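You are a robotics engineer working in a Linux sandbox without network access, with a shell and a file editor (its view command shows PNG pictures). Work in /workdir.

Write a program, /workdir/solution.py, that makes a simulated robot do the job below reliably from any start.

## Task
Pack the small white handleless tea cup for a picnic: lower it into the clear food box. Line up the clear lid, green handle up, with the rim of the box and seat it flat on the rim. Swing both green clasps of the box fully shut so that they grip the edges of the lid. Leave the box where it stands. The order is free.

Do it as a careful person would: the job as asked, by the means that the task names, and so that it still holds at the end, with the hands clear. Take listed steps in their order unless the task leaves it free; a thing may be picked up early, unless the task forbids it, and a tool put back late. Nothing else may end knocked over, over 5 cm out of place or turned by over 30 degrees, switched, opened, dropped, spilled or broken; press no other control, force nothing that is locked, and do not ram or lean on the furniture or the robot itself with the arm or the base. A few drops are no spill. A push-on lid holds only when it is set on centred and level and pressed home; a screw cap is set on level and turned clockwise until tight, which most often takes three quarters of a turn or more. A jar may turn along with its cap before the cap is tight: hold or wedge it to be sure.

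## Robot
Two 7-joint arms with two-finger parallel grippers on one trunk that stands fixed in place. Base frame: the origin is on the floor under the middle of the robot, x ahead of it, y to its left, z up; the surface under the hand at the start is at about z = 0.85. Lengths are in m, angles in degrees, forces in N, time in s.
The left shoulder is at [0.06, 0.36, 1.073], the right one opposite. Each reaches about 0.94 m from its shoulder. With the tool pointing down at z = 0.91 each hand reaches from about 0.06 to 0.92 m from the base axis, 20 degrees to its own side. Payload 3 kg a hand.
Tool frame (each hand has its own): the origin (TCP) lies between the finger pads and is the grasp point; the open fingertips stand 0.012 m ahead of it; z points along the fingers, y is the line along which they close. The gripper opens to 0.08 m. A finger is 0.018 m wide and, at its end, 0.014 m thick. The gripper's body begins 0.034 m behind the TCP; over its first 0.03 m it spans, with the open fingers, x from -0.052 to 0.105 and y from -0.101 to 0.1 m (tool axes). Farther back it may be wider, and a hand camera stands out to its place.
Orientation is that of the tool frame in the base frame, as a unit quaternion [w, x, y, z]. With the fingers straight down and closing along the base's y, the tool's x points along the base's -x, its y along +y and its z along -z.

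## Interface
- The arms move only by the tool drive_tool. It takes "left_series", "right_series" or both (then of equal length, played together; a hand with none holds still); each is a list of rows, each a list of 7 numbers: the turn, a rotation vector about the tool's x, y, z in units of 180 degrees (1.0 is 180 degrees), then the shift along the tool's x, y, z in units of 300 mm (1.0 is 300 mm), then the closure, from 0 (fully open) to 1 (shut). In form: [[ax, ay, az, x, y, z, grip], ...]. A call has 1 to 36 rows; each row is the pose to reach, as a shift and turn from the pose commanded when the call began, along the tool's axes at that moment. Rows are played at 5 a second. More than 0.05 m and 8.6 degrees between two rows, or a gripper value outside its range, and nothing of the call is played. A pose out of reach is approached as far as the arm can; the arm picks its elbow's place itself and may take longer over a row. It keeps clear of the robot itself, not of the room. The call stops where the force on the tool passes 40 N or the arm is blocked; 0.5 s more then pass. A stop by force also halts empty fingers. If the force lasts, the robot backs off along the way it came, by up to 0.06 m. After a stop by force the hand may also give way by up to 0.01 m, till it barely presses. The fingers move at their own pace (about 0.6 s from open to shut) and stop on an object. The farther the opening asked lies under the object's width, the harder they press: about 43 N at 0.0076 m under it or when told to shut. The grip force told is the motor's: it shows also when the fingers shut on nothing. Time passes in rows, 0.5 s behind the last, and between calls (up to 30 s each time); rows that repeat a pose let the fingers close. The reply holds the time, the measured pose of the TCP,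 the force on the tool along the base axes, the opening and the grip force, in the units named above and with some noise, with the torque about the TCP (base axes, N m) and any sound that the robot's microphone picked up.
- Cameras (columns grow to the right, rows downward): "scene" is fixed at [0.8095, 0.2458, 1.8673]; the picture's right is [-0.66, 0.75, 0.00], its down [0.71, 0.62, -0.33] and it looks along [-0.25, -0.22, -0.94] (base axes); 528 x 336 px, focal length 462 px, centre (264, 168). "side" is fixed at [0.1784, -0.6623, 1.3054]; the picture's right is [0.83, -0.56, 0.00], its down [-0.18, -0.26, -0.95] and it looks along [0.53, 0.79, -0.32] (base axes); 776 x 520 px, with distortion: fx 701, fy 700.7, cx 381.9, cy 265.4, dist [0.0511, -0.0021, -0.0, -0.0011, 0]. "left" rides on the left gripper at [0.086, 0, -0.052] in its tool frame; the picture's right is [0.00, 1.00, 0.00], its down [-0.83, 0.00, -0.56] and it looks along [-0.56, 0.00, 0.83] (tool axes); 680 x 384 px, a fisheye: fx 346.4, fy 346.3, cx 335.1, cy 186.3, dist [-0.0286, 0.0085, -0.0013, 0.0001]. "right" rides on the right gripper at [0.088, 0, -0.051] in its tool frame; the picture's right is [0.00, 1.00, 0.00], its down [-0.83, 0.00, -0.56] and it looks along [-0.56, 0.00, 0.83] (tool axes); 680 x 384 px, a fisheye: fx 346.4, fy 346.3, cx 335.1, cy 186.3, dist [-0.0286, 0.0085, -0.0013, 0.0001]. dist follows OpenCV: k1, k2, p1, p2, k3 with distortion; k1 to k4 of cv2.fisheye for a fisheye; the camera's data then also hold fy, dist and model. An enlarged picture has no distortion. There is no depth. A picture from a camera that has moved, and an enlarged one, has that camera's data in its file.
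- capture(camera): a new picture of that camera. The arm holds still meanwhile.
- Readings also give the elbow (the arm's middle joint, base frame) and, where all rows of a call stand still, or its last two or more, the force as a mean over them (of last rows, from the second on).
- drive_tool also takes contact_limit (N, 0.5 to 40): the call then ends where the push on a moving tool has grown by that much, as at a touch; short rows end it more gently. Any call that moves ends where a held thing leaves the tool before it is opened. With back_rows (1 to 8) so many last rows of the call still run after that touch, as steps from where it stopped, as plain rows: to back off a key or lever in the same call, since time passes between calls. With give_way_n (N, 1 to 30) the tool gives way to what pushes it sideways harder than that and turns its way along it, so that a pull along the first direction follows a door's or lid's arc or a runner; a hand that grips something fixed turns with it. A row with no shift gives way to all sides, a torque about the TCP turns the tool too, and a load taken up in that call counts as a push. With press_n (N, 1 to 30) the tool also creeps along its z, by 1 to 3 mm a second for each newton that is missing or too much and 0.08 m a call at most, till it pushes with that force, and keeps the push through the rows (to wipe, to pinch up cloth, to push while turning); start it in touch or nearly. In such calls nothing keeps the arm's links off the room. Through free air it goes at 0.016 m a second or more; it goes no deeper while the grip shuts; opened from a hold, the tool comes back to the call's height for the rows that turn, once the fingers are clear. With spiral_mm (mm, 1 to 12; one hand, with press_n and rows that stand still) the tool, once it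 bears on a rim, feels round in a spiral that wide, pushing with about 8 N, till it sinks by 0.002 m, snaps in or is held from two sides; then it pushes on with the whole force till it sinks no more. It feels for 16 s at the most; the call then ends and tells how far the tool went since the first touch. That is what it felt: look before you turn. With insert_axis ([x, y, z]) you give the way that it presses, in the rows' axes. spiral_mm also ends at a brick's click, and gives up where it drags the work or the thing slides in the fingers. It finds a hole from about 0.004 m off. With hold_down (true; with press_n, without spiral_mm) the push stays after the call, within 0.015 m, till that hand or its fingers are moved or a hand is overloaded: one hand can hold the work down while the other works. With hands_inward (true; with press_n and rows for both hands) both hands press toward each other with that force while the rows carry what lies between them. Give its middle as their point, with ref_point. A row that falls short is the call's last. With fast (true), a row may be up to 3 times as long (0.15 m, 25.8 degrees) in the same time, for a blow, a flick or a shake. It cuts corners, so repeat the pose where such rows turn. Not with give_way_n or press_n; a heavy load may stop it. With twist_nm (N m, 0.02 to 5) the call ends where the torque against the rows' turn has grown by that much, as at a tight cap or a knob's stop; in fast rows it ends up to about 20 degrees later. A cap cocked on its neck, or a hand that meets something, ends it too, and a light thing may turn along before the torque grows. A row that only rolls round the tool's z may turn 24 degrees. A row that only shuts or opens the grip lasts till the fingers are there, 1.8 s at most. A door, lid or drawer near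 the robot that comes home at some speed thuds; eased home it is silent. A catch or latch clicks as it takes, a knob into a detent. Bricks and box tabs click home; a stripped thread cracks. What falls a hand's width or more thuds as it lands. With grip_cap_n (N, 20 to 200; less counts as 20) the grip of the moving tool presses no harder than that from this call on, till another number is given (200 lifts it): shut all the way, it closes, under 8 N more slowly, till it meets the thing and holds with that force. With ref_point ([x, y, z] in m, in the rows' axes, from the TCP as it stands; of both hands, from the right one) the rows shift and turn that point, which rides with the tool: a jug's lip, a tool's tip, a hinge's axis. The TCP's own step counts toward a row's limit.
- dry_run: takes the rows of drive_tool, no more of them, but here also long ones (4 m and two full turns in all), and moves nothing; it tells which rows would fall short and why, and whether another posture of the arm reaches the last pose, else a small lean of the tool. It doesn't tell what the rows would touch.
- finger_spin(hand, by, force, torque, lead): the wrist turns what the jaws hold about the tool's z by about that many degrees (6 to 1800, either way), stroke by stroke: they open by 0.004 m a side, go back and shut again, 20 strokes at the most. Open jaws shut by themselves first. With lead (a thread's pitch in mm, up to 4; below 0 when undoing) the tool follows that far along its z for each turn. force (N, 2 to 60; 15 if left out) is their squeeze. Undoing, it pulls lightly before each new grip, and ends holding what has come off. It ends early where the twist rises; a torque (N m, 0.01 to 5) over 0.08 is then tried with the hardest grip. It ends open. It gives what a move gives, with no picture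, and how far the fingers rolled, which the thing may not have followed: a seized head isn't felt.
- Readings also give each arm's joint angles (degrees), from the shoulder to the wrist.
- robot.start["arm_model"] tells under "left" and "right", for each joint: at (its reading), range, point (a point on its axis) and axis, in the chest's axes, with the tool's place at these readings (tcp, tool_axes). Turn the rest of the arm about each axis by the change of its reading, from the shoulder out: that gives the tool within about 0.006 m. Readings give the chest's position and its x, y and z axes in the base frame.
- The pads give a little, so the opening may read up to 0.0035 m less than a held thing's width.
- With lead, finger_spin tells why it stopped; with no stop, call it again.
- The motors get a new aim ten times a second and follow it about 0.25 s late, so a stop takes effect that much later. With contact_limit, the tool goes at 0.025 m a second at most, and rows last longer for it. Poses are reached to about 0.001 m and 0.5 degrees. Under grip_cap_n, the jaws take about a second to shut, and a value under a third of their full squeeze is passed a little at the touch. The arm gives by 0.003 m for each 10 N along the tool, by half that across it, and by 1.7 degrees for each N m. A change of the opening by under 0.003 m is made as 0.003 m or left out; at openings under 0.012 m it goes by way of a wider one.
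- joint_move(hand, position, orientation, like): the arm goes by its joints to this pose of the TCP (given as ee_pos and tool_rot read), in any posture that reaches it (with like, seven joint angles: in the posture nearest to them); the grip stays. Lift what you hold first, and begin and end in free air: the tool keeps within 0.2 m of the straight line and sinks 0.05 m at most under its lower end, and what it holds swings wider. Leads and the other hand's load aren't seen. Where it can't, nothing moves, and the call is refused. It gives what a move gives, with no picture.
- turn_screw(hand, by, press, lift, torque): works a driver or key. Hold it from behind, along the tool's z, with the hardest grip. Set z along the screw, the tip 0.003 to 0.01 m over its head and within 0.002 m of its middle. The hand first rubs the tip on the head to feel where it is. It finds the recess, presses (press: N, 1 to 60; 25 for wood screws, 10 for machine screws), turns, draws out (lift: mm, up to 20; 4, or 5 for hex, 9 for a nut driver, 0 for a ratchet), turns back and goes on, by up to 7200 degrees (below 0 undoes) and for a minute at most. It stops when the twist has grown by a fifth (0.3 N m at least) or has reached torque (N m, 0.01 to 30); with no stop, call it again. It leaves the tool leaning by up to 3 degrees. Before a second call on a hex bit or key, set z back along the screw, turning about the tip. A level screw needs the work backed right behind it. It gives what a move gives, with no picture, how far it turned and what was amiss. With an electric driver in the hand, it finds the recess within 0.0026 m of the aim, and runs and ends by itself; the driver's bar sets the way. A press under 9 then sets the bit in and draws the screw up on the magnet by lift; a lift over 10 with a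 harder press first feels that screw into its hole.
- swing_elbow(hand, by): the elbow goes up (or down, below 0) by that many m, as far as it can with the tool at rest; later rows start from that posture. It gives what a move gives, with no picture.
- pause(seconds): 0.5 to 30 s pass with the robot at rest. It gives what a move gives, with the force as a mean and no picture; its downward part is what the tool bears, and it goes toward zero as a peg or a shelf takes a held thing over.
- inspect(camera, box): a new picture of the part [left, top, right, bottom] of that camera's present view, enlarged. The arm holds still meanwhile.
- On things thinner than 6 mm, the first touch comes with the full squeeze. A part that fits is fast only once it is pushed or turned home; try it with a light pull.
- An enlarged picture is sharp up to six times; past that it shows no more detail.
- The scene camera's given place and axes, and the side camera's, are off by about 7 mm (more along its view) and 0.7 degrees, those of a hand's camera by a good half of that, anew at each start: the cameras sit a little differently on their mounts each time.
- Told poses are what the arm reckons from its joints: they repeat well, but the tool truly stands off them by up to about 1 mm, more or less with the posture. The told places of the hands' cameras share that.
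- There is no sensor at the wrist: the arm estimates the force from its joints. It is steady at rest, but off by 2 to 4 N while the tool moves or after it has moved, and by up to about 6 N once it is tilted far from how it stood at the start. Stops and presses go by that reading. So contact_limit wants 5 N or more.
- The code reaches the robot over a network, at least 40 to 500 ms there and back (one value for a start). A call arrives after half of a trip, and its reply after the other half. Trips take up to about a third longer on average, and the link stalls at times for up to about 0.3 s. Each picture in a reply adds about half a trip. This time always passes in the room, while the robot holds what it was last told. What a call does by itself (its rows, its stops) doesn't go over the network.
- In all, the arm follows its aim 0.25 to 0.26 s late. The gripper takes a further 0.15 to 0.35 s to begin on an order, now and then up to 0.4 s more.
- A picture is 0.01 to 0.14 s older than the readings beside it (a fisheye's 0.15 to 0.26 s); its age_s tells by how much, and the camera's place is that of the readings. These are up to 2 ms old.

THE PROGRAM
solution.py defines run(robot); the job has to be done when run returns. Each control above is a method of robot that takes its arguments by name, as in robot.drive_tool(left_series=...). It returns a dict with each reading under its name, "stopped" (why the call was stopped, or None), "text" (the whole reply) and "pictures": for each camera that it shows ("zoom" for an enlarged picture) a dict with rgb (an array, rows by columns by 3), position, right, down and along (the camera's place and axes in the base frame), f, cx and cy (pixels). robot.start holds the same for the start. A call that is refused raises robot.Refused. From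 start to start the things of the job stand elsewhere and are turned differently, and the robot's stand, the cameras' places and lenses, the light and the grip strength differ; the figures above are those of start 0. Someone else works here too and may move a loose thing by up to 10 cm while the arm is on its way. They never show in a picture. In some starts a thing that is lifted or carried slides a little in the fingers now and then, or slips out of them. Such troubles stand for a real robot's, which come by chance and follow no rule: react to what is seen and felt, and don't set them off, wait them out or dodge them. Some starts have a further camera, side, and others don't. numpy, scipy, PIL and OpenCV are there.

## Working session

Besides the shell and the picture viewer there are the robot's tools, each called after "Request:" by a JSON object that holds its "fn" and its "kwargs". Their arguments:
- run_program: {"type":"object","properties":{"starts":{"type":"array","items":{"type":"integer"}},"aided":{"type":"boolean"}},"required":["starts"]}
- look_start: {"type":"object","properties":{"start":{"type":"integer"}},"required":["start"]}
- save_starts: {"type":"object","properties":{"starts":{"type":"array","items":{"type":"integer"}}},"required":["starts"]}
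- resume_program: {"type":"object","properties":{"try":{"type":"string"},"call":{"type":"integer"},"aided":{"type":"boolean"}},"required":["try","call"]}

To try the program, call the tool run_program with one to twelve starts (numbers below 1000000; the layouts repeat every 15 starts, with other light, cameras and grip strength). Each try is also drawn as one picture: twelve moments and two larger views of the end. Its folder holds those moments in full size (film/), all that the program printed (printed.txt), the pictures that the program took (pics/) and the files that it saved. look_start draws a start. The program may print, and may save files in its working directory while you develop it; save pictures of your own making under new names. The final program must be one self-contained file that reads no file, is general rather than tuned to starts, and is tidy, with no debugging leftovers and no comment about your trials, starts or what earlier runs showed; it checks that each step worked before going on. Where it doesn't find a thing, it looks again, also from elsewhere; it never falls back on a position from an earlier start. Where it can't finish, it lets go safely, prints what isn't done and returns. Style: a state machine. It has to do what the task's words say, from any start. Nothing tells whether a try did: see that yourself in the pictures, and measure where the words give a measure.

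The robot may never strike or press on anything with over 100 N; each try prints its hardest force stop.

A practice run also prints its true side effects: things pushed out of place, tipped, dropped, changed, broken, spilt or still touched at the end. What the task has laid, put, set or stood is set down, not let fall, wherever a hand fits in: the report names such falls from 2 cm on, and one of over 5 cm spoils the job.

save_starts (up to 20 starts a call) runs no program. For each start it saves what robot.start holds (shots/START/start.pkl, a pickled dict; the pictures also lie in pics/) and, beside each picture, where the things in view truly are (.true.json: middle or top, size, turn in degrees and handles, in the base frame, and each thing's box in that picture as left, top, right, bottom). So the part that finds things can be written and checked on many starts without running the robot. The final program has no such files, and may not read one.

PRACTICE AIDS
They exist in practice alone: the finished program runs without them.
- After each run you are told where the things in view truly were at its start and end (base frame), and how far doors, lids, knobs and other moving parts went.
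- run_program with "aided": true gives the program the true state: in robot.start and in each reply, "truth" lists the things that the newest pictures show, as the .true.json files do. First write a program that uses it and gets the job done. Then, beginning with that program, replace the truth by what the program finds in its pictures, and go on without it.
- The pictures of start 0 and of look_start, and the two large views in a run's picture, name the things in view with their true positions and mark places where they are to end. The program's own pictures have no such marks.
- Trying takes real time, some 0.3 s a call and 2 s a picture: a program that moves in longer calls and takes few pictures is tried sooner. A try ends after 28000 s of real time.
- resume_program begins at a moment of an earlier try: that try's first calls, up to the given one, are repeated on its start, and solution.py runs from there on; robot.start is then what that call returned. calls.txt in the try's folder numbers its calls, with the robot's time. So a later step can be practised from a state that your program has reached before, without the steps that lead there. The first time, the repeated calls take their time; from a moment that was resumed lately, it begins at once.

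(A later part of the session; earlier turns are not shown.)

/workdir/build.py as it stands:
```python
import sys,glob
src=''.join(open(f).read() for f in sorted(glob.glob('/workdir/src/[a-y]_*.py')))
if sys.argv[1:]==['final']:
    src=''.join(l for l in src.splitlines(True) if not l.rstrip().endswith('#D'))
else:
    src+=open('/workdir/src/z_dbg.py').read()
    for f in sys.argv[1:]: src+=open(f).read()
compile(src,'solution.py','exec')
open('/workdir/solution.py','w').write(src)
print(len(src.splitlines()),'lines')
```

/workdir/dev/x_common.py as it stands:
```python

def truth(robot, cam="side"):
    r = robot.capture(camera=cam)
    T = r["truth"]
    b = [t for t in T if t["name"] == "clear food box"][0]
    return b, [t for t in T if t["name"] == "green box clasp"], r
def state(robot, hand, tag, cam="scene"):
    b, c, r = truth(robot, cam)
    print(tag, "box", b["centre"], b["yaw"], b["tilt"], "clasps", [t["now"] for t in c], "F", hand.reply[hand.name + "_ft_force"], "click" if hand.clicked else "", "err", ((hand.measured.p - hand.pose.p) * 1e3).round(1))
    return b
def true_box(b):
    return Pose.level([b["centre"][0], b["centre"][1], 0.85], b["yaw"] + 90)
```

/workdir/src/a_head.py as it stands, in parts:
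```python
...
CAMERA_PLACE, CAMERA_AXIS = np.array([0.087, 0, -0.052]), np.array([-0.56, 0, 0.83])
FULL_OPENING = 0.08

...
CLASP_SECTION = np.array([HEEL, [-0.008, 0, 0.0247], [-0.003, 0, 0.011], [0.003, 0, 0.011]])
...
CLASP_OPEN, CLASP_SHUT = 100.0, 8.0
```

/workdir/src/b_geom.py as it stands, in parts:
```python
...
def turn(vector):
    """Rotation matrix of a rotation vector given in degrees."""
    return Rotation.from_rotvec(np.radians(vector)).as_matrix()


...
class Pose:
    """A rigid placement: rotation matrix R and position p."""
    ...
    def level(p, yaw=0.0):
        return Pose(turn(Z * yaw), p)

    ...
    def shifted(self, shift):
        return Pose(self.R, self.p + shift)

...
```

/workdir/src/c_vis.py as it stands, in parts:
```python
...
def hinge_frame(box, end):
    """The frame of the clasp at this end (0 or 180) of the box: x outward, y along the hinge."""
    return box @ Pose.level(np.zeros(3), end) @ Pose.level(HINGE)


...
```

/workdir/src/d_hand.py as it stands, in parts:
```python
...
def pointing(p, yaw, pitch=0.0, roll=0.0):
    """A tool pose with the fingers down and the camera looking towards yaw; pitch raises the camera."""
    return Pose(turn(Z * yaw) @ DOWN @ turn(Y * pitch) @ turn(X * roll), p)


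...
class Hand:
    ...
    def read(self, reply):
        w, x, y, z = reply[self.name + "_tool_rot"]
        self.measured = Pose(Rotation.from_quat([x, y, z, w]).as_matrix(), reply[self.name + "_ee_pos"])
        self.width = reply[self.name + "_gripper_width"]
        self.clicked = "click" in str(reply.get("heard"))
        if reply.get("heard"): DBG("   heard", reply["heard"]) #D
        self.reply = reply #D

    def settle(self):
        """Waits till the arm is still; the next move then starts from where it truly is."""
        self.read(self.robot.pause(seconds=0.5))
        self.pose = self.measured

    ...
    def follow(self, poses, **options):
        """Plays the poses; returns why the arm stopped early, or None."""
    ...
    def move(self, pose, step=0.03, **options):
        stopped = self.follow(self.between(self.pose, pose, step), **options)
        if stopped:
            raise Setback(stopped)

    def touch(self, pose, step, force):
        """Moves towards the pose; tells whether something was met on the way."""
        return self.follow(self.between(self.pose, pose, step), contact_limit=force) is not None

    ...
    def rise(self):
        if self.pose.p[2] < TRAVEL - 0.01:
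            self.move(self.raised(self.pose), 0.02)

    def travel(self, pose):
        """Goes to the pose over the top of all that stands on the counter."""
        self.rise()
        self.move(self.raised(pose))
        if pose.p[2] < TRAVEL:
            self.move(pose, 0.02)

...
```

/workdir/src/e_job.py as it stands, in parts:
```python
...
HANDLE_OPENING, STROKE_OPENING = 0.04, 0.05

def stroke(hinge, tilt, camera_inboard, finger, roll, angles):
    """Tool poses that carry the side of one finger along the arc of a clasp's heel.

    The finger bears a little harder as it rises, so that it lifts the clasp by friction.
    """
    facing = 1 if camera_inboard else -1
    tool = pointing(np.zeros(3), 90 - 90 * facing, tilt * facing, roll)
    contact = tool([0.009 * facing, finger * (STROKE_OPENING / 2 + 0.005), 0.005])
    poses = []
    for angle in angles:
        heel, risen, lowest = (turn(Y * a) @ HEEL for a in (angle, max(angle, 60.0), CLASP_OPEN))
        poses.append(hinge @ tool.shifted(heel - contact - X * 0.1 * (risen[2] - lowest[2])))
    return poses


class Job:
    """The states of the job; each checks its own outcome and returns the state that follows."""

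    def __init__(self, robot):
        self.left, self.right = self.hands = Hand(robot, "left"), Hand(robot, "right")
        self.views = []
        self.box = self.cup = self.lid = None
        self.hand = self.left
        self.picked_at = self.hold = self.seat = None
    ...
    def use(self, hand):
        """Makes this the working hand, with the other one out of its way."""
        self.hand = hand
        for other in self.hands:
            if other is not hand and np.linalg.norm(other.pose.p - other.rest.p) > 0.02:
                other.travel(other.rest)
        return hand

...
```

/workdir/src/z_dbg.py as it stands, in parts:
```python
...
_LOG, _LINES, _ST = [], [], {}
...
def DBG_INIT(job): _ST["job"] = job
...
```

View /tmp/m.png

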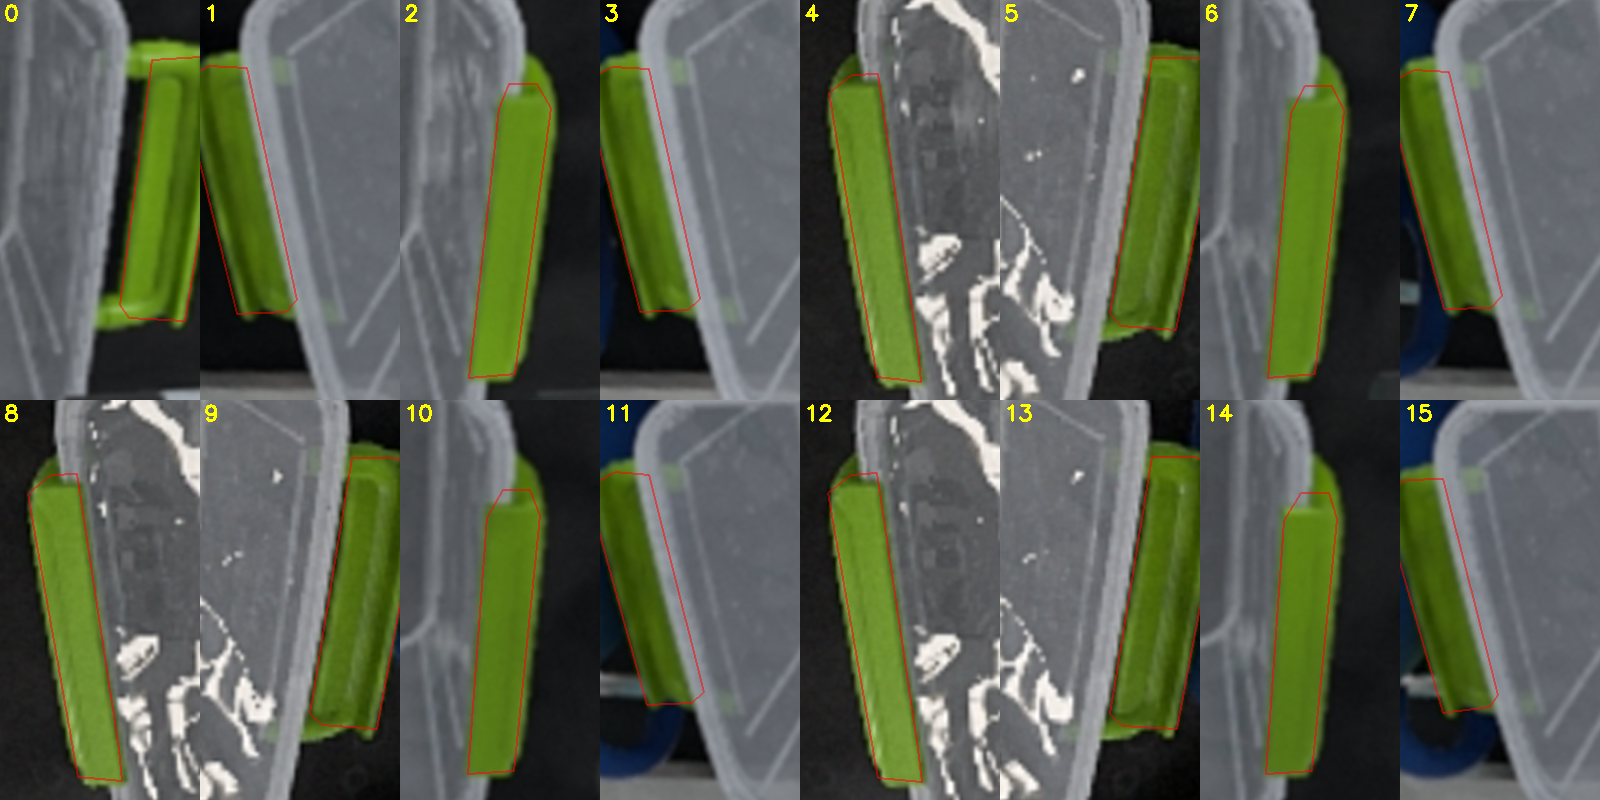

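```bash
cd /workdir; python3 - <<'E'
p='src/e_job.py'; s=open(p).read()
a=s.index('def stroke'); b=s.index('class Job')
s=s[:a]+'''def stroke(hinge, tilt, camera_inboard, finger, roll, angles):
    """Tool poses that carry the side of one finger round with a clasp's heel.

    The finger bears lightly on the clasp and rises a little faster than it, so that friction lifts it.
    """
    facing = 1 if camera_inboard else -1
    tool = pointing(np.zeros(3), 90 - 90 * facing, tilt * facing, roll)
    poses = []
    for angle in angles:
        heel, lip = CLASP_SECTION[:2] @ turn(-Y * angle)
        proud = max(0.0, (heel - lip) @ tool.R[:, 0] * facing)
        bearing_on = np.interp(angle, (70, CLASP_OPEN), (0.0025, 0.001))
        down_finger = np.interp(angle, (45, CLASP_OPEN), (0.008, 0.0045))
        contact = [facing * (FINGER_WIDTH / 2 + proud - bearing_on), finger * 0.03, down_finger]
        poses.append(hinge @ tool.shifted(heel - tool(contact)))
    return poses


'''+s[b:]
open(p,'w').write(s)
p='src/a_head.py'; s=open(p).read()
s=s.replace("FULL_OPENING = 0.08","FULL_OPENING, FINGER_WIDTH = 0.08, 0.018")
open(p,'w').write(s)
E
cat > dev/x1.py <<'E'

def do(robot, hand, box, end, style, err=(0,0)):
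    print("==", hand.name, end, style, err)
    hinge = hinge_frame(box, end) @ Pose.level(np.array([err[0], 0, err[1]]) / 1000)
    outward = hinge.R @ X * 0.006
    def P(angles): return stroke(hinge, *style, angles)
    hand.opening = STROKE_OPENING
    first = P([100])[0]
    hand.travel(first.shifted(outward + Z * 0.06))
    hand.move(first.shifted(outward), 0.005, contact_limit=7)
    hand.settle()
    for grp in ([100,100,100],[96,93,90,85,80,75,70,65,60],[55,50,45,40,35,30],[25,20,15,10],[5],[0],[-5],[-10],[-15]):
        hand.follow(P(grp), contact_limit=15)
        b = state(robot, hand, grp[-1])
        if hand.clicked: break
    hand.move(hand.pose.shifted(outward)); hand.rise()
    return true_box(b)
def run(robot):
    job = Job(robot); DBG_INIT(job); _ST["echo"] = True
    box = true_box(state(robot, job.right, "start"))
    for h, end, style, err in TRIALS:
        box = do(robot, job.use(getattr(job, h)), box, end, style, err)
E
echo 'TRIALS=[("left",180,(8,True,-1,0),(0,0)),("right",0,(8,True,1,0),(0,0))]' > dev/x_tr.py
python3 build.py dev/x_common.py dev/x1.py dev/x_tr.py
```

```text
982 lines
```

Request:
{"fn": "resume_program", "kwargs": {"try": "014_start4", "call": 100, "aided": true}}

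```text
start 4: the program ran to its end; ended at 189 s after 41 calls; force stops 0; side effects: none; picture: runs/016_start4/film.png
truly, at the start (base frame, m): small tea cup middle [0.635, 0.311, 0.885], turned 112.0 degrees; clear food box middle [0.632, 0.18, 0.891], turned 87.0 degrees; clear box lid middle [0.563, -0.075, 0.869], turned 140.0 degrees; clear box top [0.632, 0.18, 0.933], turned 87.0 degrees; green box clasp middle [0.529, 0.185, 0.913], turned to 100.0 degrees (shut 0.0, open 150.0); green box clasp middle [0.735, 0.175, 0.913], turned to 100.0 degrees (shut 0.0, open 150.0); lunch plate middle [0.85, -0.02, 0.862], turned -90.0 degrees
truly, at the end (base frame, m): small tea cup middle [0.633, 0.182, 0.889], turned 154.0 degrees; clear food box middle [0.634, 0.181, 0.891], turned 87.0 degrees; clear box lid middle [0.634, 0.181, 0.947], turned 87.0 degrees; clear box top [0.634, 0.181, 0.933], turned 87.0 degrees; green box clasp middle [0.547, 0.185, 0.932], turned to 0.1 degrees (shut 0.0, open 150.0); green box clasp middle [0.72, 0.176, 0.932], turned to 0.0 degrees (shut 0.0, open 150.0); mug middle [0.81, 0.18, 0.897], turned 110.0 degrees; plastic board middle [0.82, 0.43, 0.855], turned -88.0 degrees; teaspoon middle [0.89, 0.24, 0.857], turned -5.0 degrees; lunch plate middle [0.85, -0.02, 0.862], turned -90.0 degrees; tumbler middle [0.95, 0.17, 0.896], turned -90.0 degrees
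truly, parts that move: green box clasp turns from 0 (shut) to 150 (open) degrees: 100 at the start, 69 to 100 on the way, 69 at the end; green box clasp turns from 0 (shut) to 150 (open) degrees: 100 at the start, 100 to 100 on the way, 100 at the end; green box clasp turns from 0 (shut) to 150 (open) degrees: 100 at the start, 0 to 100 on the way, 0 at the end; green box clasp turns from 0 (shut) to 150 (open) degrees: 100.1 at the start, 100.1 to 100.1 on the way, 100.1 at the end; green box clasp turns from 0 (shut) to 150 (open) degrees: 63.3 at the start, 63.3 to 63.3 on the way, 63.3 at the end; green box clasp turns from 0 (shut) to 150 (open) degrees: 100.1 at the start, 100.1 to 100.1 on the way, 100.1 at the end; green box clasp turns from 0 (shut) to 150 (open) degrees: 33.7 at the start, 0.1 to 33.7 on the way, 0.1 at the end; green box clasp turns from 0 (shut) to 150 (open) degrees: 101.7 at the start, 101.7 to 101.7 on the way, 101.7 at the end
start box [0.632, 0.18, 0.891] 87.0 0 clasps [100.0, 100.0] F [-0.3, 0.7, -0.4]  err [0. 0. 0.]
== left 180 (8, True, -1, 0) (0, 0)
100 box [0.632, 0.18, 0.891] 87.0 0 clasps [100.0, 100.0] F [1.9, -0.1, 0.5]  err [ 0.2 -0.4 -0.2]
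60 box [0.63, 0.18, 0.891] 87.0 0 clasps [100.1, 63.3] F [2.5, 1.0, -0.1]  err [-0.1 -0.4 -0.8]
30 box [0.629, 0.18, 0.891] 87.0 0 clasps [100.1, 33.7] F [1.8, 1.0, 0.2]  err [ 0.  -0.1 -0. ]
10 box [0.629, 0.18, 0.891] 87.0 0 clasps [100.1, 12.6] F [0.6, 0.2, 0.1]  err [-0.1 -0.2  0.4]
5 box [0.629, 0.18, 0.891] 87.0 0 clasps [100.1, 7.1] F [0.7, 0.4, 0.0]  err [-0.2 -0.2 -0.5]
   heard click
0 box [0.629, 0.18, 0.891] 87.0 0 clasps [100.1, 0.1] F [0.5, 0.7, -0.3] click err [-0.1  0.4 -0.9]
== right 0 (8, True, 1, 0) (0, 0)
100 box [0.63, 0.18, 0.891] 88.0 0 clasps [101.7, 0.0] F [-0.4, -0.5, 0.7]  err [-0.5 -0.7  0. ]
60 box [0.632, 0.18, 0.891] 87.0 0 clasps [69.0, 0.0] F [-1.0, 0.5, -0.1]  err [-0.5 -0.5 -0.7]
30 box [0.634, 0.181, 0.891] 87.0 0 clasps [34.9, 0.0] F [-0.9, -0.3, -0.7]  err [ 0.4 -0.   0.1]
10 box [0.634, 0.181, 0.891] 87.0 0 clasps [15.5, 0.0] F [-0.5, 0.4, -0.9]  err [-0.3 -0.5  0.2]
5 box [0.634, 0.181, 0.891] 87.0 0 clasps [8.8, 0.0] F [-0.9, -0.3, 0.0]  err [ 0.4 -0.1 -0.6]
   heard click
0 box [0.634, 0.181, 0.891] 87.0 0 clasps [0.1, 0.0] F [-0.9, -0.8, -0.2] click err [ 0.1 -0.6 -0.8]
```

```bash
cd /workdir; echo 'TRIALS=[("left",180,(8,True,-1,0),(2.5,2)),("right",0,(8,True,1,0),(2.5,-2))]' > dev/x_tr.py
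python3 build.py dev/x_common.py dev/x1.py dev/x_tr.py
```

```text
982 lines
```

Request:
{"fn": "resume_program", "kwargs": {"try": "014_start4", "call": 100, "aided": true}}

```text
start 4: the program ran to its end; ended at 195 s after 53 calls; force stops 0; side effects: none; picture: runs/017_start4/film.png
truly, at the start (base frame, m): small tea cup middle [0.635, 0.311, 0.885], turned 112.0 degrees; clear food box middle [0.632, 0.18, 0.891], turned 87.0 degrees; clear box lid middle [0.563, -0.075, 0.869], turned 140.0 degrees; clear box top [0.632, 0.18, 0.933], turned 87.0 degrees; green box clasp middle [0.529, 0.185, 0.913], turned to 100.0 degrees (shut 0.0, open 150.0); green box clasp middle [0.735, 0.175, 0.913], turned to 100.0 degrees (shut 0.0, open 150.0); lunch plate middle [0.85, -0.02, 0.862], turned -90.0 degrees
truly, at the end (base frame, m): small tea cup middle [0.648, 0.181, 0.889], turned 154.0 degrees; clear food box middle [0.649, 0.179, 0.891], turned 87.0 degrees; clear box lid middle [0.649, 0.18, 0.947], turned 87.0 degrees; clear box top [0.649, 0.179, 0.933], turned 87.0 degrees; green box clasp middle [0.55, 0.185, 0.926], turned to 52.6 degrees (shut 0.0, open 150.0); green box clasp middle [0.751, 0.174, 0.916], turned to 90.5 degrees (shut 0.0, open 150.0); mug middle [0.81, 0.18, 0.897], turned 110.0 degrees; plastic board middle [0.82, 0.43, 0.855], turned -88.0 degrees; teaspoon middle [0.89, 0.24, 0.857], turned -5.0 degrees; lunch plate middle [0.85, -0.02, 0.862], turned -90.0 degrees; tumbler middle [0.95, 0.17, 0.896], turned -90.0 degrees
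truly, parts that move: green box clasp turns from 0 (shut) to 150 (open) degrees: 100 at the start, 100 to 100 on the way, 100 at the end; green box clasp turns from 0 (shut) to 150 (open) degrees: 100 at the start, 90.4 to 100 on the way, 90.4 at the end; green box clasp turns from 0 (shut) to 150 (open) degrees: 100 at the start, 100 to 100 on the way, 100 at the end; green box clasp turns from 0 (shut) to 150 (open) degrees: 100.1 at the start, 100.1 to 100.1 on the way, 100.1 at the end; green box clasp turns from 0 (shut) to 150 (open) degrees: 91.1 at the start, 90.4 to 91.1 on the way, 90.4 at the end; green box clasp turns from 0 (shut) to 150 (open) degrees: 96.7 at the start, 96.7 to 96.7 on the way, 96.7 at the end; green box clasp turns from 0 (shut) to 150 (open) degrees: 68.8 at the start, 68.8 to 68.8 on the way, 68.8 at the end; green box clasp turns from 0 (shut) to 150 (open) degrees: 90.4 at the start, 90.4 to 90.4 on the way, 90.4 at the end
start box [0.632, 0.18, 0.891] 87.0 0 clasps [100.0, 100.0] F [-0.3, 0.7, -0.4]  err [0. 0. 0.]
== left 180 (8, True, -1, 0) (2.5, 2)
100 box [0.632, 0.18, 0.891] 87.0 0 clasps [100.0, 100.0] F [2.2, 0.0, 0.2]  err [-0.4 -0.1 -0.2]
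60 box [0.629, 0.18, 0.891] 87.0 0 clasps [100.1, 91.1] F [1.9, 1.2, -0.5]  err [-0.4  0.3  0.1]
30 box [0.629, 0.18, 0.891] 87.0 0 clasps [100.1, 90.4] F [1.7, 0.9, 0.4]  err [-0.5 -0.2 -0. ]
10 box [0.629, 0.18, 0.891] 87.0 0 clasps [100.1, 90.4] F [0.7, 0.1, 0.6]  err [-0.1  0.5  0.4]
5 box [0.629, 0.18, 0.891] 87.0 0 clasps [100.1, 90.4] F [1.0, 0.1, 0.2]  err [-0.2  0.2  0. ]
0 box [0.629, 0.18, 0.891] 87.0 0 clasps [100.1, 90.4] F [0.7, 0.7, -0.4]  err [-0.5  0.1 -0.7]
-5 box [0.629, 0.18, 0.891] 87.0 0 clasps [100.1, 90.4] F [0.7, 0.2, -0.5]  err [-0.3  0.4  0.1]
-10 box [0.629, 0.18, 0.891] 87.0 0 clasps [100.1, 90.4] F [0.8, -0.3, -1.0]  err [-0.3 -0.1  0.5]
-15 box [0.629, 0.18, 0.891] 87.0 0 clasps [100.1, 90.4] F [0.4, 0.4, -1.0]  err [-0.5 -0.1 -0.8]
== right 0 (8, True, 1, 0) (2.5, -2)
100 box [0.629, 0.18, 0.891] 87.0 0 clasps [100.1, 90.4] F [-0.9, 1.3, -0.4]  err [ 0.2 -0.3  0.3]
60 box [0.632, 0.18, 0.891] 87.0 0 clasps [96.7, 90.4] F [-0.2, 0.9, -1.0]  err [-0.  -0.3 -0.2]
30 box [0.635, 0.18, 0.891] 87.0 0 clasps [68.8, 90.4] F [-0.4, 0.4, 0.0]  err [0.  0.3 0.6]
10 box [0.639, 0.18, 0.891] 87.0 0 clasps [53.6, 90.5] F [-1.3, 1.3, -0.1]  err [0.4 0.1 0.5]
5 box [0.641, 0.18, 0.891] 87.0 0 clasps [53.5, 90.5] F [-1.4, 1.4, 1.4]  err [0.3 0.8 0.2]
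0 box [0.642, 0.18, 0.891] 87.0 0 clasps [51.3, 90.5] F [-1.5, 0.7, 1.2]  err [-0.1 -0.1  0.4]
-5 box [0.644, 0.18, 0.891] 87.0 0 clasps [51.3, 90.5] F [-0.9, 0.0, -0.4]  err [-0.1  0.5  0.6]
-10 box [0.647, 0.179, 0.891] 87.0 0 clasps [52.9, 90.5] F [-1.8, 1.1, 0.2]  err [-0.  -0.3 -0.3]
-15 box [0.649, 0.179, 0.891] 87.0 0 clasps [52.0, 90.5] F [-2.8, 1.8, 0.3]  err [0.2 0.3 0.6]
```

```bash
cd /workdir; echo 'TRIALS=[("left",180,(8,True,-1,0),(-2,3)),("left",0,(15,False,1,0),(2,0))]' > dev/x_tr.py
python3 build.py dev/x_common.py dev/x1.py dev/x_tr.py
```

```text
982 lines
```

Request:
{"fn": "resume_program", "kwargs": {"try": "014_start4", "call": 100, "aided": true}}

```text
start 4: the program ran to its end; ended at 189 s after 51 calls; force stops 0; side effects: none; picture: runs/018_start4/film.png
truly, at the start (base frame, m): small tea cup middle [0.635, 0.311, 0.885], turned 112.0 degrees; clear food box middle [0.632, 0.18, 0.891], turned 87.0 degrees; clear box lid middle [0.563, -0.075, 0.869], turned 140.0 degrees; clear box top [0.632, 0.18, 0.933], turned 87.0 degrees; green box clasp middle [0.529, 0.185, 0.913], turned to 100.0 degrees (shut 0.0, open 150.0); green box clasp middle [0.735, 0.175, 0.913], turned to 100.0 degrees (shut 0.0, open 150.0); lunch plate middle [0.85, -0.02, 0.862], turned -90.0 degrees
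truly, at the end (base frame, m): small tea cup middle [0.63, 0.182, 0.889], turned 155.0 degrees; clear food box middle [0.63, 0.18, 0.891], turned 87.0 degrees; clear box lid middle [0.631, 0.181, 0.947], turned 87.0 degrees; clear box top [0.63, 0.18, 0.933], turned 87.0 degrees; green box clasp middle [0.528, 0.185, 0.916], turned to 90.3 degrees (shut 0.0, open 150.0); green box clasp middle [0.722, 0.176, 0.931], turned to 19.8 degrees (shut 0.0, open 150.0); mug middle [0.81, 0.18, 0.897], turned 110.0 degrees; lunch plate middle [0.85, -0.02, 0.862], turned -90.0 degrees; teaspoon middle [0.89, 0.24, 0.857], turned -5.0 degrees; plastic board middle [0.82, 0.43, 0.855], turned -88.0 degrees; tumbler middle [0.95, 0.17, 0.896], turned -90.0 degrees
truly, parts that move: green box clasp turns from 0 (shut) to 150 (open) degrees: 100 at the start, 100 to 100 on the way, 100 at the end; green box clasp turns from 0 (shut) to 150 (open) degrees: 100 at the start, 100 to 100 on the way, 100 at the end; green box clasp turns from 0 (shut) to 150 (open) degrees: 100 at the start, 100 to 100 on the way, 100 at the end; green box clasp turns from 0 (shut) to 150 (open) degrees: 100.1 at the start, 93.3 to 100.1 on the way, 93.3 at the end; green box clasp turns from 0 (shut) to 150 (open) degrees: 96.6 at the start, 96.4 to 96.6 on the way, 96.4 at the end; green box clasp turns from 0 (shut) to 150 (open) degrees: 100.1 at the start, 100.1 to 100.1 on the way, 100.1 at the end; green box clasp turns from 0 (shut) to 150 (open) degrees: 60.2 at the start, 60.2 to 60.2 on the way, 60.2 at the end; green box clasp turns from 0 (shut) to 150 (open) degrees: 49.4 at the start, 26.5 to 49.4 on the way, 26.5 at the end
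start box [0.632, 0.18, 0.891] 87.0 0 clasps [100.0, 100.0] F [-0.3, 0.7, -0.4]  err [0. 0. 0.]
== left 180 (8, True, -1, 0) (-2, 3)
100 box [0.629, 0.18, 0.891] 87.0 0 clasps [100.1, 96.4] F [0.6, 1.5, -1.3]  err [-0.7  0.5  0.4]
60 box [0.627, 0.18, 0.891] 87.0 0 clasps [100.1, 60.2] F [1.4, 0.7, 0.0]  err [-0.   0.6  0.4]
30 box [0.627, 0.18, 0.891] 87.0 0 clasps [100.1, 49.2] F [1.2, 0.0, 0.8]  err [-0.1  0.4  0.6]
10 box [0.626, 0.18, 0.891] 87.0 0 clasps [100.1, 31.1] F [0.4, 0.2, -0.6]  err [-0.3 -0.2  0.8]
5 box [0.626, 0.18, 0.891] 87.0 0 clasps [100.1, 26.5] F [0.6, -0.6, 0.1]  err [-0.2  0.   0.5]
0 box [0.626, 0.181, 0.891] 87.0 0 clasps [100.1, 21.9] F [0.8, -0.1, 0.5]  err [0.  0.9 0.8]
-5 box [0.626, 0.181, 0.891] 87.0 0 clasps [100.1, 16.7] F [0.8, 1.1, 0.3]  err [-0.   0.8  0.4]
-10 box [0.626, 0.181, 0.891] 87.0 0 clasps [100.1, 11.6] F [1.1, 1.2, -0.4]  err [-0.1  0.3  0.9]
-15 box [0.626, 0.181, 0.891] 87.0 0 clasps [100.1, 6.6] F [1.2, 0.2, 1.2]  err [-0.1  0.5  0.8]
== left 0 (15, False, 1, 0) (2, 0)
100 box [0.626, 0.181, 0.891] 87.0 0 clasps [100.1, 19.8] F [1.1, 0.9, 0.8]  err [-0.1 -0.3 -0.5]
60 box [0.63, 0.18, 0.891] 87.0 0 clasps [93.3, 19.8] F [-0.2, 1.5, 0.2]  err [-0.6 -0.7 -0.2]
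30 box [0.63, 0.18, 0.891] 87.0 0 clasps [90.3, 19.8] F [0.1, 1.7, 0.0]  err [-0.4 -0.4  0.1]
10 box [0.63, 0.18, 0.891] 87.0 0 clasps [90.3, 19.8] F [1.0, 1.8, -0.3]  err [ 0.2 -0.1  0.6]
5 box [0.63, 0.18, 0.891] 87.0 0 clasps [90.3, 19.8] F [0.8, 2.0, 0.1]  err [-0.4 -0.5 -0.2]
0 box [0.63, 0.18, 0.891] 87.0 0 clasps [90.3, 19.8] F [-0.3, 1.9, 0.3]  err [-0.2  0.1  0.2]
-5 box [0.63, 0.18, 0.891] 87.0 0 clasps [90.3, 19.8] F [0.8, 1.6, 0.3]  err [-0.  -0.4 -0.3]
-10 box [0.63, 0.18, 0.891] 87.0 0 clasps [90.3, 19.8] F [-0.1, 1.6, 0.7]  err [ 0.3 -0.1 -0. ]
-15 box [0.63, 0.18, 0.891] 87.0 0 clasps [90.3, 19.8] F [-0.3, 1.6, 0.7]  err [ 0.3 -0.5  0.2]
```

```bash
cd /workdir; python3 - <<'E'
p='src/e_job.py'; s=open(p).read()
s=s.replace("def stroke(hinge, tilt, camera_inboard, finger, roll, angles):","def stroke(hinge, tilt, camera_inboard, finger, roll, spare, angles):")
s=s.replace("(0.0025, 0.001))","(0.0055, 0.0035))")
s=s.replace("down_finger = np.interp(angle, (45, CLASP_OPEN), (0.008, 0.0045))","down_finger = FINGERTIP - spare + np.interp(angle, (5, 40, CLASP_OPEN), (-0.001, 0.002, 0))")
open(p,'w').write(s)
p='src/a_head.py'; s=open(p).read()
s=s.replace("FULL_OPENING, FINGER_WIDTH = 0.08, 0.018","FULL_OPENING, FINGER_WIDTH, FINGERTIP = 0.08, 0.018, 0.012")
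open(p,'w').write(s)
E
sed -i 's/X \* 0.006/X * 0.009/' dev/x1.py
echo 'TRIALS=[("left",180,(8,True,-1,0,0.0075),(2.5,2)),("right",0,(8,True,1,0,0.0075),(2.5,-2))]' > dev/x_tr.py
python3 build.py dev/x_common.py dev/x1.py dev/x_tr.py
```

```text
982 lines
```

Request:
{"fn": "resume_program", "kwargs": {"try": "014_start4", "call": 100, "aided": true}}

```text
start 4: the program ran to its end; ended at 190 s after 41 calls; force stops 0; side effects: none; picture: runs/019_start4/film.png
truly, at the start (base frame, m): small tea cup middle [0.635, 0.311, 0.885], turned 112.0 degrees; clear food box middle [0.632, 0.18, 0.891], turned 87.0 degrees; clear box lid middle [0.563, -0.075, 0.869], turned 140.0 degrees; clear box top [0.632, 0.18, 0.933], turned 87.0 degrees; green box clasp middle [0.529, 0.185, 0.913], turned to 100.0 degrees (shut 0.0, open 150.0); green box clasp middle [0.735, 0.175, 0.913], turned to 100.0 degrees (shut 0.0, open 150.0); lunch plate middle [0.85, -0.02, 0.862], turned -90.0 degrees
truly, at the end (base frame, m): small tea cup middle [0.632, 0.182, 0.889], turned 154.0 degrees; clear food box middle [0.633, 0.181, 0.891], turned 87.0 degrees; clear box lid middle [0.633, 0.182, 0.947], turned 87.0 degrees; clear box top [0.633, 0.181, 0.933], turned 87.0 degrees; green box clasp middle [0.547, 0.185, 0.932], turned to 0.1 degrees (shut 0.0, open 150.0); green box clasp middle [0.719, 0.176, 0.932], turned to 0.0 degrees (shut 0.0, open 150.0); mug middle [0.81, 0.18, 0.897], turned 110.0 degrees; plastic board middle [0.82, 0.43, 0.855], turned -88.0 degrees; teaspoon middle [0.89, 0.24, 0.857], turned -5.0 degrees; lunch plate middle [0.85, -0.02, 0.862], turned -90.0 degrees; tumbler middle [0.95, 0.17, 0.896], turned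 -90.0 degrees
truly, parts that move: green box clasp turns from 0 (shut) to 150 (open) degrees: 100 at the start, 100 to 100.1 on the way, 100.1 at the end; green box clasp turns from 0 (shut) to 150 (open) degrees: 100 at the start, 0 to 100 on the way, 0 at the end; green box clasp turns from 0 (shut) to 150 (open) degrees: 100 at the start, 0 to 100 on the way, 0 at the end; green box clasp turns from 0 (shut) to 150 (open) degrees: 100.1 at the start, 100.1 to 100.1 on the way, 100.1 at the end; green box clasp turns from 0 (shut) to 150 (open) degrees: 63.3 at the start, 32.6 to 63.3 on the way, 32.6 at the end; green box clasp turns from 0 (shut) to 150 (open) degrees: 12.5 at the start, 0.1 to 12.5 on the way, 0.1 at the end; green box clasp turns from 0 (shut) to 150 (open) degrees: 66.4 at the start, 66.4 to 66.4 on the way, 66.4 at the end; green box clasp turns from 0 (shut) to 150 (open) degrees: 35.8 at the start, 0.1 to 35.8 on the way, 0.1 at the end
start box [0.632, 0.18, 0.891] 87.0 0 clasps [100.0, 100.0] F [-0.3, 0.7, -0.4]  err [0. 0. 0.]
== left 180 (8, True, -1, 0, 0.0075) (2.5, 2)
100 box [0.632, 0.18, 0.891] 87.0 0 clasps [100.1, 99.0] F [1.2, 0.5, -1.1]  err [ 0.2 -0.3 -0. ]
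60 box [0.629, 0.18, 0.891] 87.0 0 clasps [100.1, 63.3] F [2.0, 1.2, -0.8]  err [0.5 0.2 0.4]
30 box [0.628, 0.18, 0.891] 87.0 0 clasps [100.1, 32.6] F [2.1, 1.3, 0.5]  err [ 0.4 -0.1 -0.4]
10 box [0.628, 0.18, 0.891] 87.0 0 clasps [100.1, 11.8] F [0.4, 0.8, 0.9]  err [ 0.1 -0.  -0.2]
5 box [0.628, 0.18, 0.891] 87.0 0 clasps [100.1, 8.1] F [0.1, 0.5, 0.9]  err [ 0.1  0.4 -0.3]
   heard click
0 box [0.628, 0.18, 0.891] 87.0 0 clasps [100.1, 0.1] F [0.6, 0.8, 0.5] click err [ 0.3  0.1 -0.4]
== right 0 (8, True, 1, 0, 0.0075) (2.5, -2)
100 box [0.628, 0.18, 0.891] 87.0 0 clasps [100.1, 0.1] F [-1.2, -0.3, 0.3]  err [-0.2 -0.3  0.4]
60 box [0.631, 0.181, 0.891] 87.0 0 clasps [66.4, 0.0] F [-2.0, 1.5, -0.7]  err [-0.4 -0.4 -0.1]
30 box [0.632, 0.181, 0.891] 87.0 0 clasps [35.8, 0.0] F [-0.1, -0.2, -0.7]  err [-0.3  0.3  0.5]
10 box [0.633, 0.181, 0.891] 87.0 0 clasps [15.9, 0.0] F [-0.7, -0.2, -0.2]  err [-0.3 -0.3 -0.2]
5 box [0.633, 0.181, 0.891] 87.0 0 clasps [10.5, 0.0] F [-0.9, -0.9, 0.0]  err [-0.1 -0.1 -0.5]
   heard click
0 box [0.633, 0.181, 0.891] 87.0 0 clasps [0.1, 0.0] F [-0.9, -0.5, -0.5] click err [-0.1  0.2  0.2]
```

```bash
cd /workdir; echo 'TRIALS=[("left",180,(8,True,-1,0,0.0075),(-2,3)),("left",0,(15,False,1,0,0.0075),(2,0))]' > dev/x_tr.py
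python3 build.py dev/x_common.py dev/x1.py dev/x_tr.py
```

```text
982 lines
```

Request:
{"fn": "resume_program", "kwargs": {"try": "014_start4", "call": 100, "aided": true}}

```text
start 4: the program ran to its end; ended at 185 s after 45 calls; force stops 0; side effects: none; picture: runs/020_start4/film.png
truly, at the start (base frame, m): small tea cup middle [0.635, 0.311, 0.885], turned 112.0 degrees; clear food box middle [0.632, 0.18, 0.891], turned 87.0 degrees; clear box lid middle [0.563, -0.075, 0.869], turned 140.0 degrees; clear box top [0.632, 0.18, 0.933], turned 87.0 degrees; green box clasp middle [0.529, 0.185, 0.913], turned to 100.0 degrees (shut 0.0, open 150.0); green box clasp middle [0.735, 0.175, 0.913], turned to 100.0 degrees (shut 0.0, open 150.0); lunch plate middle [0.85, -0.02, 0.862], turned -90.0 degrees
truly, at the end (base frame, m): small tea cup middle [0.611, 0.182, 0.889], turned 154.0 degrees; clear food box middle [0.612, 0.181, 0.891], turned 87.0 degrees; clear box lid middle [0.612, 0.181, 0.947], turned 87.0 degrees; clear box top [0.612, 0.181, 0.933], turned 87.0 degrees; green box clasp middle [0.526, 0.185, 0.932], turned to 0.1 degrees (shut 0.0, open 150.0); green box clasp middle [0.71, 0.176, 0.927], turned to 48.6 degrees (shut 0.0, open 150.0); mug middle [0.81, 0.18, 0.897], turned 110.0 degrees; lunch plate middle [0.85, -0.02, 0.862], turned -90.0 degrees
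truly, parts that move: green box clasp turns from 0 (shut) to 150 (open) degrees: 100 at the start, 100 to 100 on the way, 100 at the end; green box clasp turns from 0 (shut) to 150 (open) degrees: 100 at the start, 100 to 100 on the way, 100 at the end; green box clasp turns from 0 (shut) to 150 (open) degrees: 100 at the start, 100 to 100 on the way, 100 at the end; green box clasp turns from 0 (shut) to 150 (open) degrees: 100.1 at the start, 100.1 to 100.1 on the way, 100.1 at the end; green box clasp turns from 0 (shut) to 150 (open) degrees: 99.4 at the start, 99.4 to 99.4 on the way, 99.4 at the end; green box clasp turns from 0 (shut) to 150 (open) degrees: 100.1 at the start, 100.1 to 100.1 on the way, 100.1 at the end; green box clasp turns from 0 (shut) to 150 (open) degrees: 77.2 at the start, 77.2 to 77.2 on the way, 77.2 at the end; green box clasp turns from 0 (shut) to 150 (open) degrees: 100.1 at the start, 100.1 to 100.1 on the way, 100.1 at the end
start box [0.632, 0.18, 0.891] 87.0 0 clasps [100.0, 100.0] F [-0.3, 0.7, -0.4]  err [0. 0. 0.]
== left 180 (8, True, -1, 0, 0.0075) (-2, 3)
100 box [0.627, 0.18, 0.891] 87.0 0 clasps [100.1, 99.4] F [2.0, 0.0, 0.7]  err [-0.4  0.3 -0.2]
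60 box [0.623, 0.18, 0.891] 87.0 0 clasps [100.1, 77.2] F [1.6, 1.3, -0.1]  err [ 0.1  0.9 -0.2]
30 box [0.621, 0.18, 0.891] 87.0 0 clasps [100.1, 56.2] F [2.3, 1.1, 0.6]  err [-0.5  1.  -0. ]
10 box [0.615, 0.181, 0.891] 87.0 0 clasps [100.1, 51.1] F [1.1, 0.3, 1.9]  err [-0.4  0.5 -0.1]
5 box [0.613, 0.181, 0.891] 87.0 0 clasps [100.1, 50.0] F [1.7, 0.2, 1.6]  err [-0.2  0.7  0.2]
0 box [0.612, 0.181, 0.891] 87.0 0 clasps [100.1, 48.1] F [2.2, 1.1, 1.7]  err [-0.1  0.5  0.4]
-5 box [0.611, 0.181, 0.891] 87.0 0 clasps [100.1, 45.4] F [2.2, 0.8, 1.9]  err [-0.5  0.3  1.2]
-10 box [0.607, 0.181, 0.891] 87.0 0 clasps [100.1, 50.0] F [1.9, -0.2, 0.5]  err [-0.9  0.3  0.1]
-15 box [0.606, 0.181, 0.891] 87.0 0 clasps [100.1, 48.3] F [2.1, 0.3, 1.4]  err [-0.3  0.6  0.6]
== left 0 (15, False, 1, 0, 0.0075) (2, 0)
100 box [0.608, 0.181, 0.891] 87.0 0 clasps [99.7, 48.6] F [-0.2, 2.4, 0.1]  err [-0.5 -0.3  0.3]
60 box [0.61, 0.181, 0.891] 87.0 0 clasps [62.3, 48.6] F [0.1, 2.4, 0.2]  err [-1.  -0.9  0.3]
30 box [0.612, 0.181, 0.891] 87.0 0 clasps [35.0, 48.6] F [-0.5, 2.6, 0.2]  err [-0.4 -0.2 -0.2]
10 box [0.612, 0.181, 0.891] 87.0 0 clasps [14.8, 48.6] F [-0.3, 1.9, -1.0]  err [-0.5 -0.4 -0.2]
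5 box [0.612, 0.181, 0.891] 87.0 0 clasps [9.5, 48.6] F [-0.3, 1.7, -1.0]  err [-0.8 -1.1 -0.4]
   heard click
0 box [0.612, 0.181, 0.891] 87.0 0 clasps [0.1, 48.6] F [0.4, 1.5, -0.8] click err [-0.9 -0.5  0.2]
```

```bash
cd /workdir; python3 - <<'E'
p='src/e_job.py'; s=open(p).read()
a=s.index('def stroke'); b=s.index('class Job')
s=s[:a]+'''# The side of one finger lifts a clasp by friction, takes hold again further down and swings it home.
# Each stage: the clasp's angle, how far the finger bears on it and how far its tip reaches below the heel.
STROKE = [(100, -0.005, 0.0085), (100, 0.0035, 0.0085), (75, 0.0055, 0.0085), (75, 0.0015, 0.0085),
          (75, 0.0015, 0.0185), (75, 0.006, 0.0185), (40, 0.006, 0.0135), (9, 0.006, 0.009)]
LAST_PUSHES = [(angle, 0.006, 0.009) for angle in range(5, -16, -4)]


def stroke(hinge, tilt, camera_inboard, finger, roll, stages):
    """The tool poses for these stages of the stroke, with the tool held in the given way."""
    facing = 1 if camera_inboard else -1
    tool = pointing(np.zeros(3), 90 - 90 * facing, tilt * facing, roll)
    poses = []
    for angle, bears_on, below in stages:
        heel, lip = CLASP_SECTION[:2] @ turn(-Y * angle)
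        proud = max(0.0, (heel - lip) @ tool.R[:, 0] * facing)
        contact = [facing * (FINGER_WIDTH / 2 + proud - bears_on), finger * 0.03, FINGERTIP - below]
        poses.append(hinge @ tool.shifted(heel - tool(contact)))
    return poses


def subdivided(stages):
    """The stages with steps of no more than 5 degrees or 3 mm between them."""
    return np.concatenate([np.linspace(a, b, int(np.max(np.abs(np.subtract(b, a)) / [5, 0.003, 0.003])) + 2)[1:]
                           for a, b in zip(stages, stages[1:])])


'''+s[b:]
open(p,'w').write(s)
E
cat > dev/x1.py <<'E'

def do(robot, hand, box, end, style, err=(0,0)):
    print("==", hand.name, end, style, err)
    hinge = hinge_frame(box, end) @ Pose.level(np.array([err[0], 0, err[1]]) / 1000)
    outward = hinge.R @ X * 0.009
    def P(st): return stroke(hinge, *style, st)
    hand.opening = STROKE_OPENING
    first = P(STROKE[:1])[0]
    hand.travel(first.shifted(Z * 0.06))
    if hand.touch(first, 0.005, 7): print("BLOCKED", (hand.pose.p - first.p) * 1e3)
    hand.settle()
    for grp in [subdivided(STROKE[0:3]), subdivided(STROKE[2:6]), subdivided(STROKE[5:7]), subdivided(STROKE[6:8])] + [[l] for l in LAST_PUSHES]:
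        hand.follow(P(grp), contact_limit=15)
        b = state(robot, hand, grp[-1][0])
        if hand.clicked: break
    hand.move(hand.pose.shifted(outward)); hand.rise()
    return true_box(b)
def run(robot):
    job = Job(robot); DBG_INIT(job); _ST["echo"] = True
    box = true_box(state(robot, job.right, "start"))
    for h, end, style, err in TRIALS:
        box = do(robot, job.use(getattr(job, h)), box, end, style, err)
E
echo 'TRIALS=[("left",180,(8,True,-1,0),(-2,4)),("right",0,(8,True,1,0),(3.5,-2))]' > dev/x_tr.py
python3 build.py dev/x_common.py dev/x1.py dev/x_tr.py
```

```text
990 lines
```

Request:
{"fn": "resume_program", "kwargs": {"try": "014_start4", "call": 100, "aided": true}}

```text
start 4: the program ran to its end; ended at 195 s after 43 calls; force stops 0; side effects: none; picture: runs/021_start4/film.png
truly, at the start (base frame, m): small tea cup middle [0.635, 0.311, 0.885], turned 112.0 degrees; clear food box middle [0.632, 0.18, 0.891], turned 87.0 degrees; clear box lid middle [0.563, -0.075, 0.869], turned 140.0 degrees; clear box top [0.632, 0.18, 0.933], turned 87.0 degrees; green box clasp middle [0.529, 0.185, 0.913], turned to 100.0 degrees (shut 0.0, open 150.0); green box clasp middle [0.735, 0.175, 0.913], turned to 100.0 degrees (shut 0.0, open 150.0); lunch plate middle [0.85, -0.02, 0.862], turned -90.0 degrees
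truly, at the end (base frame, m): small tea cup middle [0.627, 0.182, 0.889], turned 155.0 degrees; clear food box middle [0.628, 0.18, 0.891], turned 87.0 degrees; clear box lid middle [0.628, 0.181, 0.947], turned 87.0 degrees; clear box top [0.628, 0.18, 0.933], turned 87.0 degrees; green box clasp middle [0.541, 0.184, 0.932], turned to -0.0 degrees (shut 0.0, open 150.0); green box clasp middle [0.714, 0.176, 0.932], turned to 0.0 degrees (shut 0.0, open 150.0); mug middle [0.81, 0.18, 0.897], turned 110.0 degrees; plastic board middle [0.82, 0.43, 0.855], turned -88.0 degrees; teaspoon middle [0.89, 0.24, 0.857], turned -5.0 degrees; lunch plate middle [0.85, -0.02, 0.862], turned -90.0 degrees
truly, parts that move: green box clasp turns from 0 (shut) to 150 (open) degrees: 100 at the start, 100 to 100 on the way, 100 at the end; green box clasp turns from 0 (shut) to 150 (open) degrees: 100 at the start, 100 to 100 on the way, 100 at the end; green box clasp turns from 0 (shut) to 150 (open) degrees: 100 at the start, 100 to 100 on the way, 100 at the end; green box clasp turns from 0 (shut) to 150 (open) degrees: 100.1 at the start, 100.1 to 100.1 on the way, 100.1 at the end; green box clasp turns from 0 (shut) to 150 (open) degrees: 74.4 at the start, 71.6 to 74.4 on the way, 71.6 at the end; green box clasp turns from 0 (shut) to 150 (open) degrees: 100.1 at the start, 100.1 to 100.1 on the way, 100.1 at the end; green box clasp turns from 0 (shut) to 150 (open) degrees: 42.1 at the start, 0.1 to 42.1 on the way, 0.1 at the end; green box clasp turns from 0 (shut) to 150 (open) degrees: 85.2 at the start, 85.2 to 85.2 on the way, 85.2 at the end
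start box [0.632, 0.18, 0.891] 87.0 0 clasps [100.0, 100.0] F [-0.3, 0.7, -0.4]  err [0. 0. 0.]
== left 180 (8, True, -1, 0) (-2, 4)
75.0 box [0.625, 0.18, 0.891] 87.0 0 clasps [100.1, 74.4] F [1.3, 1.0, -0.3]  err [0.5 0.1 0.1]
75.0 box [0.624, 0.181, 0.891] 87.0 0 clasps [100.1, 71.6] F [2.2, 0.9, 0.9]  err [-0.2  0.1 -0.1]
40.0 box [0.624, 0.181, 0.891] 87.0 0 clasps [100.1, 42.1] F [0.7, 0.4, 0.5]  err [ 0.1 -0.4 -0.1]
9.0 box [0.623, 0.181, 0.891] 87.0 0 clasps [100.1, 9.1] F [0.8, 0.4, -0.2]  err [ 0.3 -0.  -0.3]
5 box [0.623, 0.181, 0.891] 87.0 0 clasps [100.1, 5.7] F [1.2, 0.6, 0.3]  err [0.1 0.4 0.2]
   heard click
1 box [0.623, 0.181, 0.891] 87.0 0 clasps [100.1, 0.1] F [1.2, 0.8, -0.3] click err [ 0.6 -0.2  0. ]
== right 0 (8, True, 1, 0) (3.5, -2)
75.0 box [0.625, 0.18, 0.891] 87.0 0 clasps [85.2, 0.0] F [-1.1, 0.0, -1.6]  err [-0.5 -0.2  0.6]
75.0 box [0.626, 0.18, 0.891] 87.0 0 clasps [85.6, 0.0] F [-0.4, 0.2, -0.6]  err [ 0.2  0.1 -0.2]
40.0 box [0.627, 0.18, 0.891] 87.0 0 clasps [48.8, 0.0] F [-0.2, 0.4, -1.0]  err [-0.3 -0.   0.1]
9.0 box [0.628, 0.18, 0.891] 87.0 0 clasps [13.7, 0.0] F [0.0, 0.5, -0.9]  err [0.1 0.4 0.5]
5 box [0.628, 0.18, 0.891] 87.0 0 clasps [11.4, 0.0] F [-0.5, 0.1, -1.1]  err [-0.3 -0.  -0.1]
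1 box [0.628, 0.18, 0.891] 87.0 0 clasps [5.9, 0.0] F [-0.5, 0.6, -1.3]  err [ 0.  -0.6 -0.1]
   heard click
-3 box [0.628, 0.18, 0.891] 87.0 0 clasps [-0.0, 0.0] F [-0.8, 1.0, -0.8] click err [-0.1 -0.  -0.3]
```

```bash
cd /workdir; echo 'TRIALS=[("left",180,(8,True,-1,0),(0,-4)),("right",0,(22,True,1,0),(3,4))]' > dev/x_tr.py
python3 build.py dev/x_common.py dev/x1.py dev/x_tr.py
```

```text
990 lines
```

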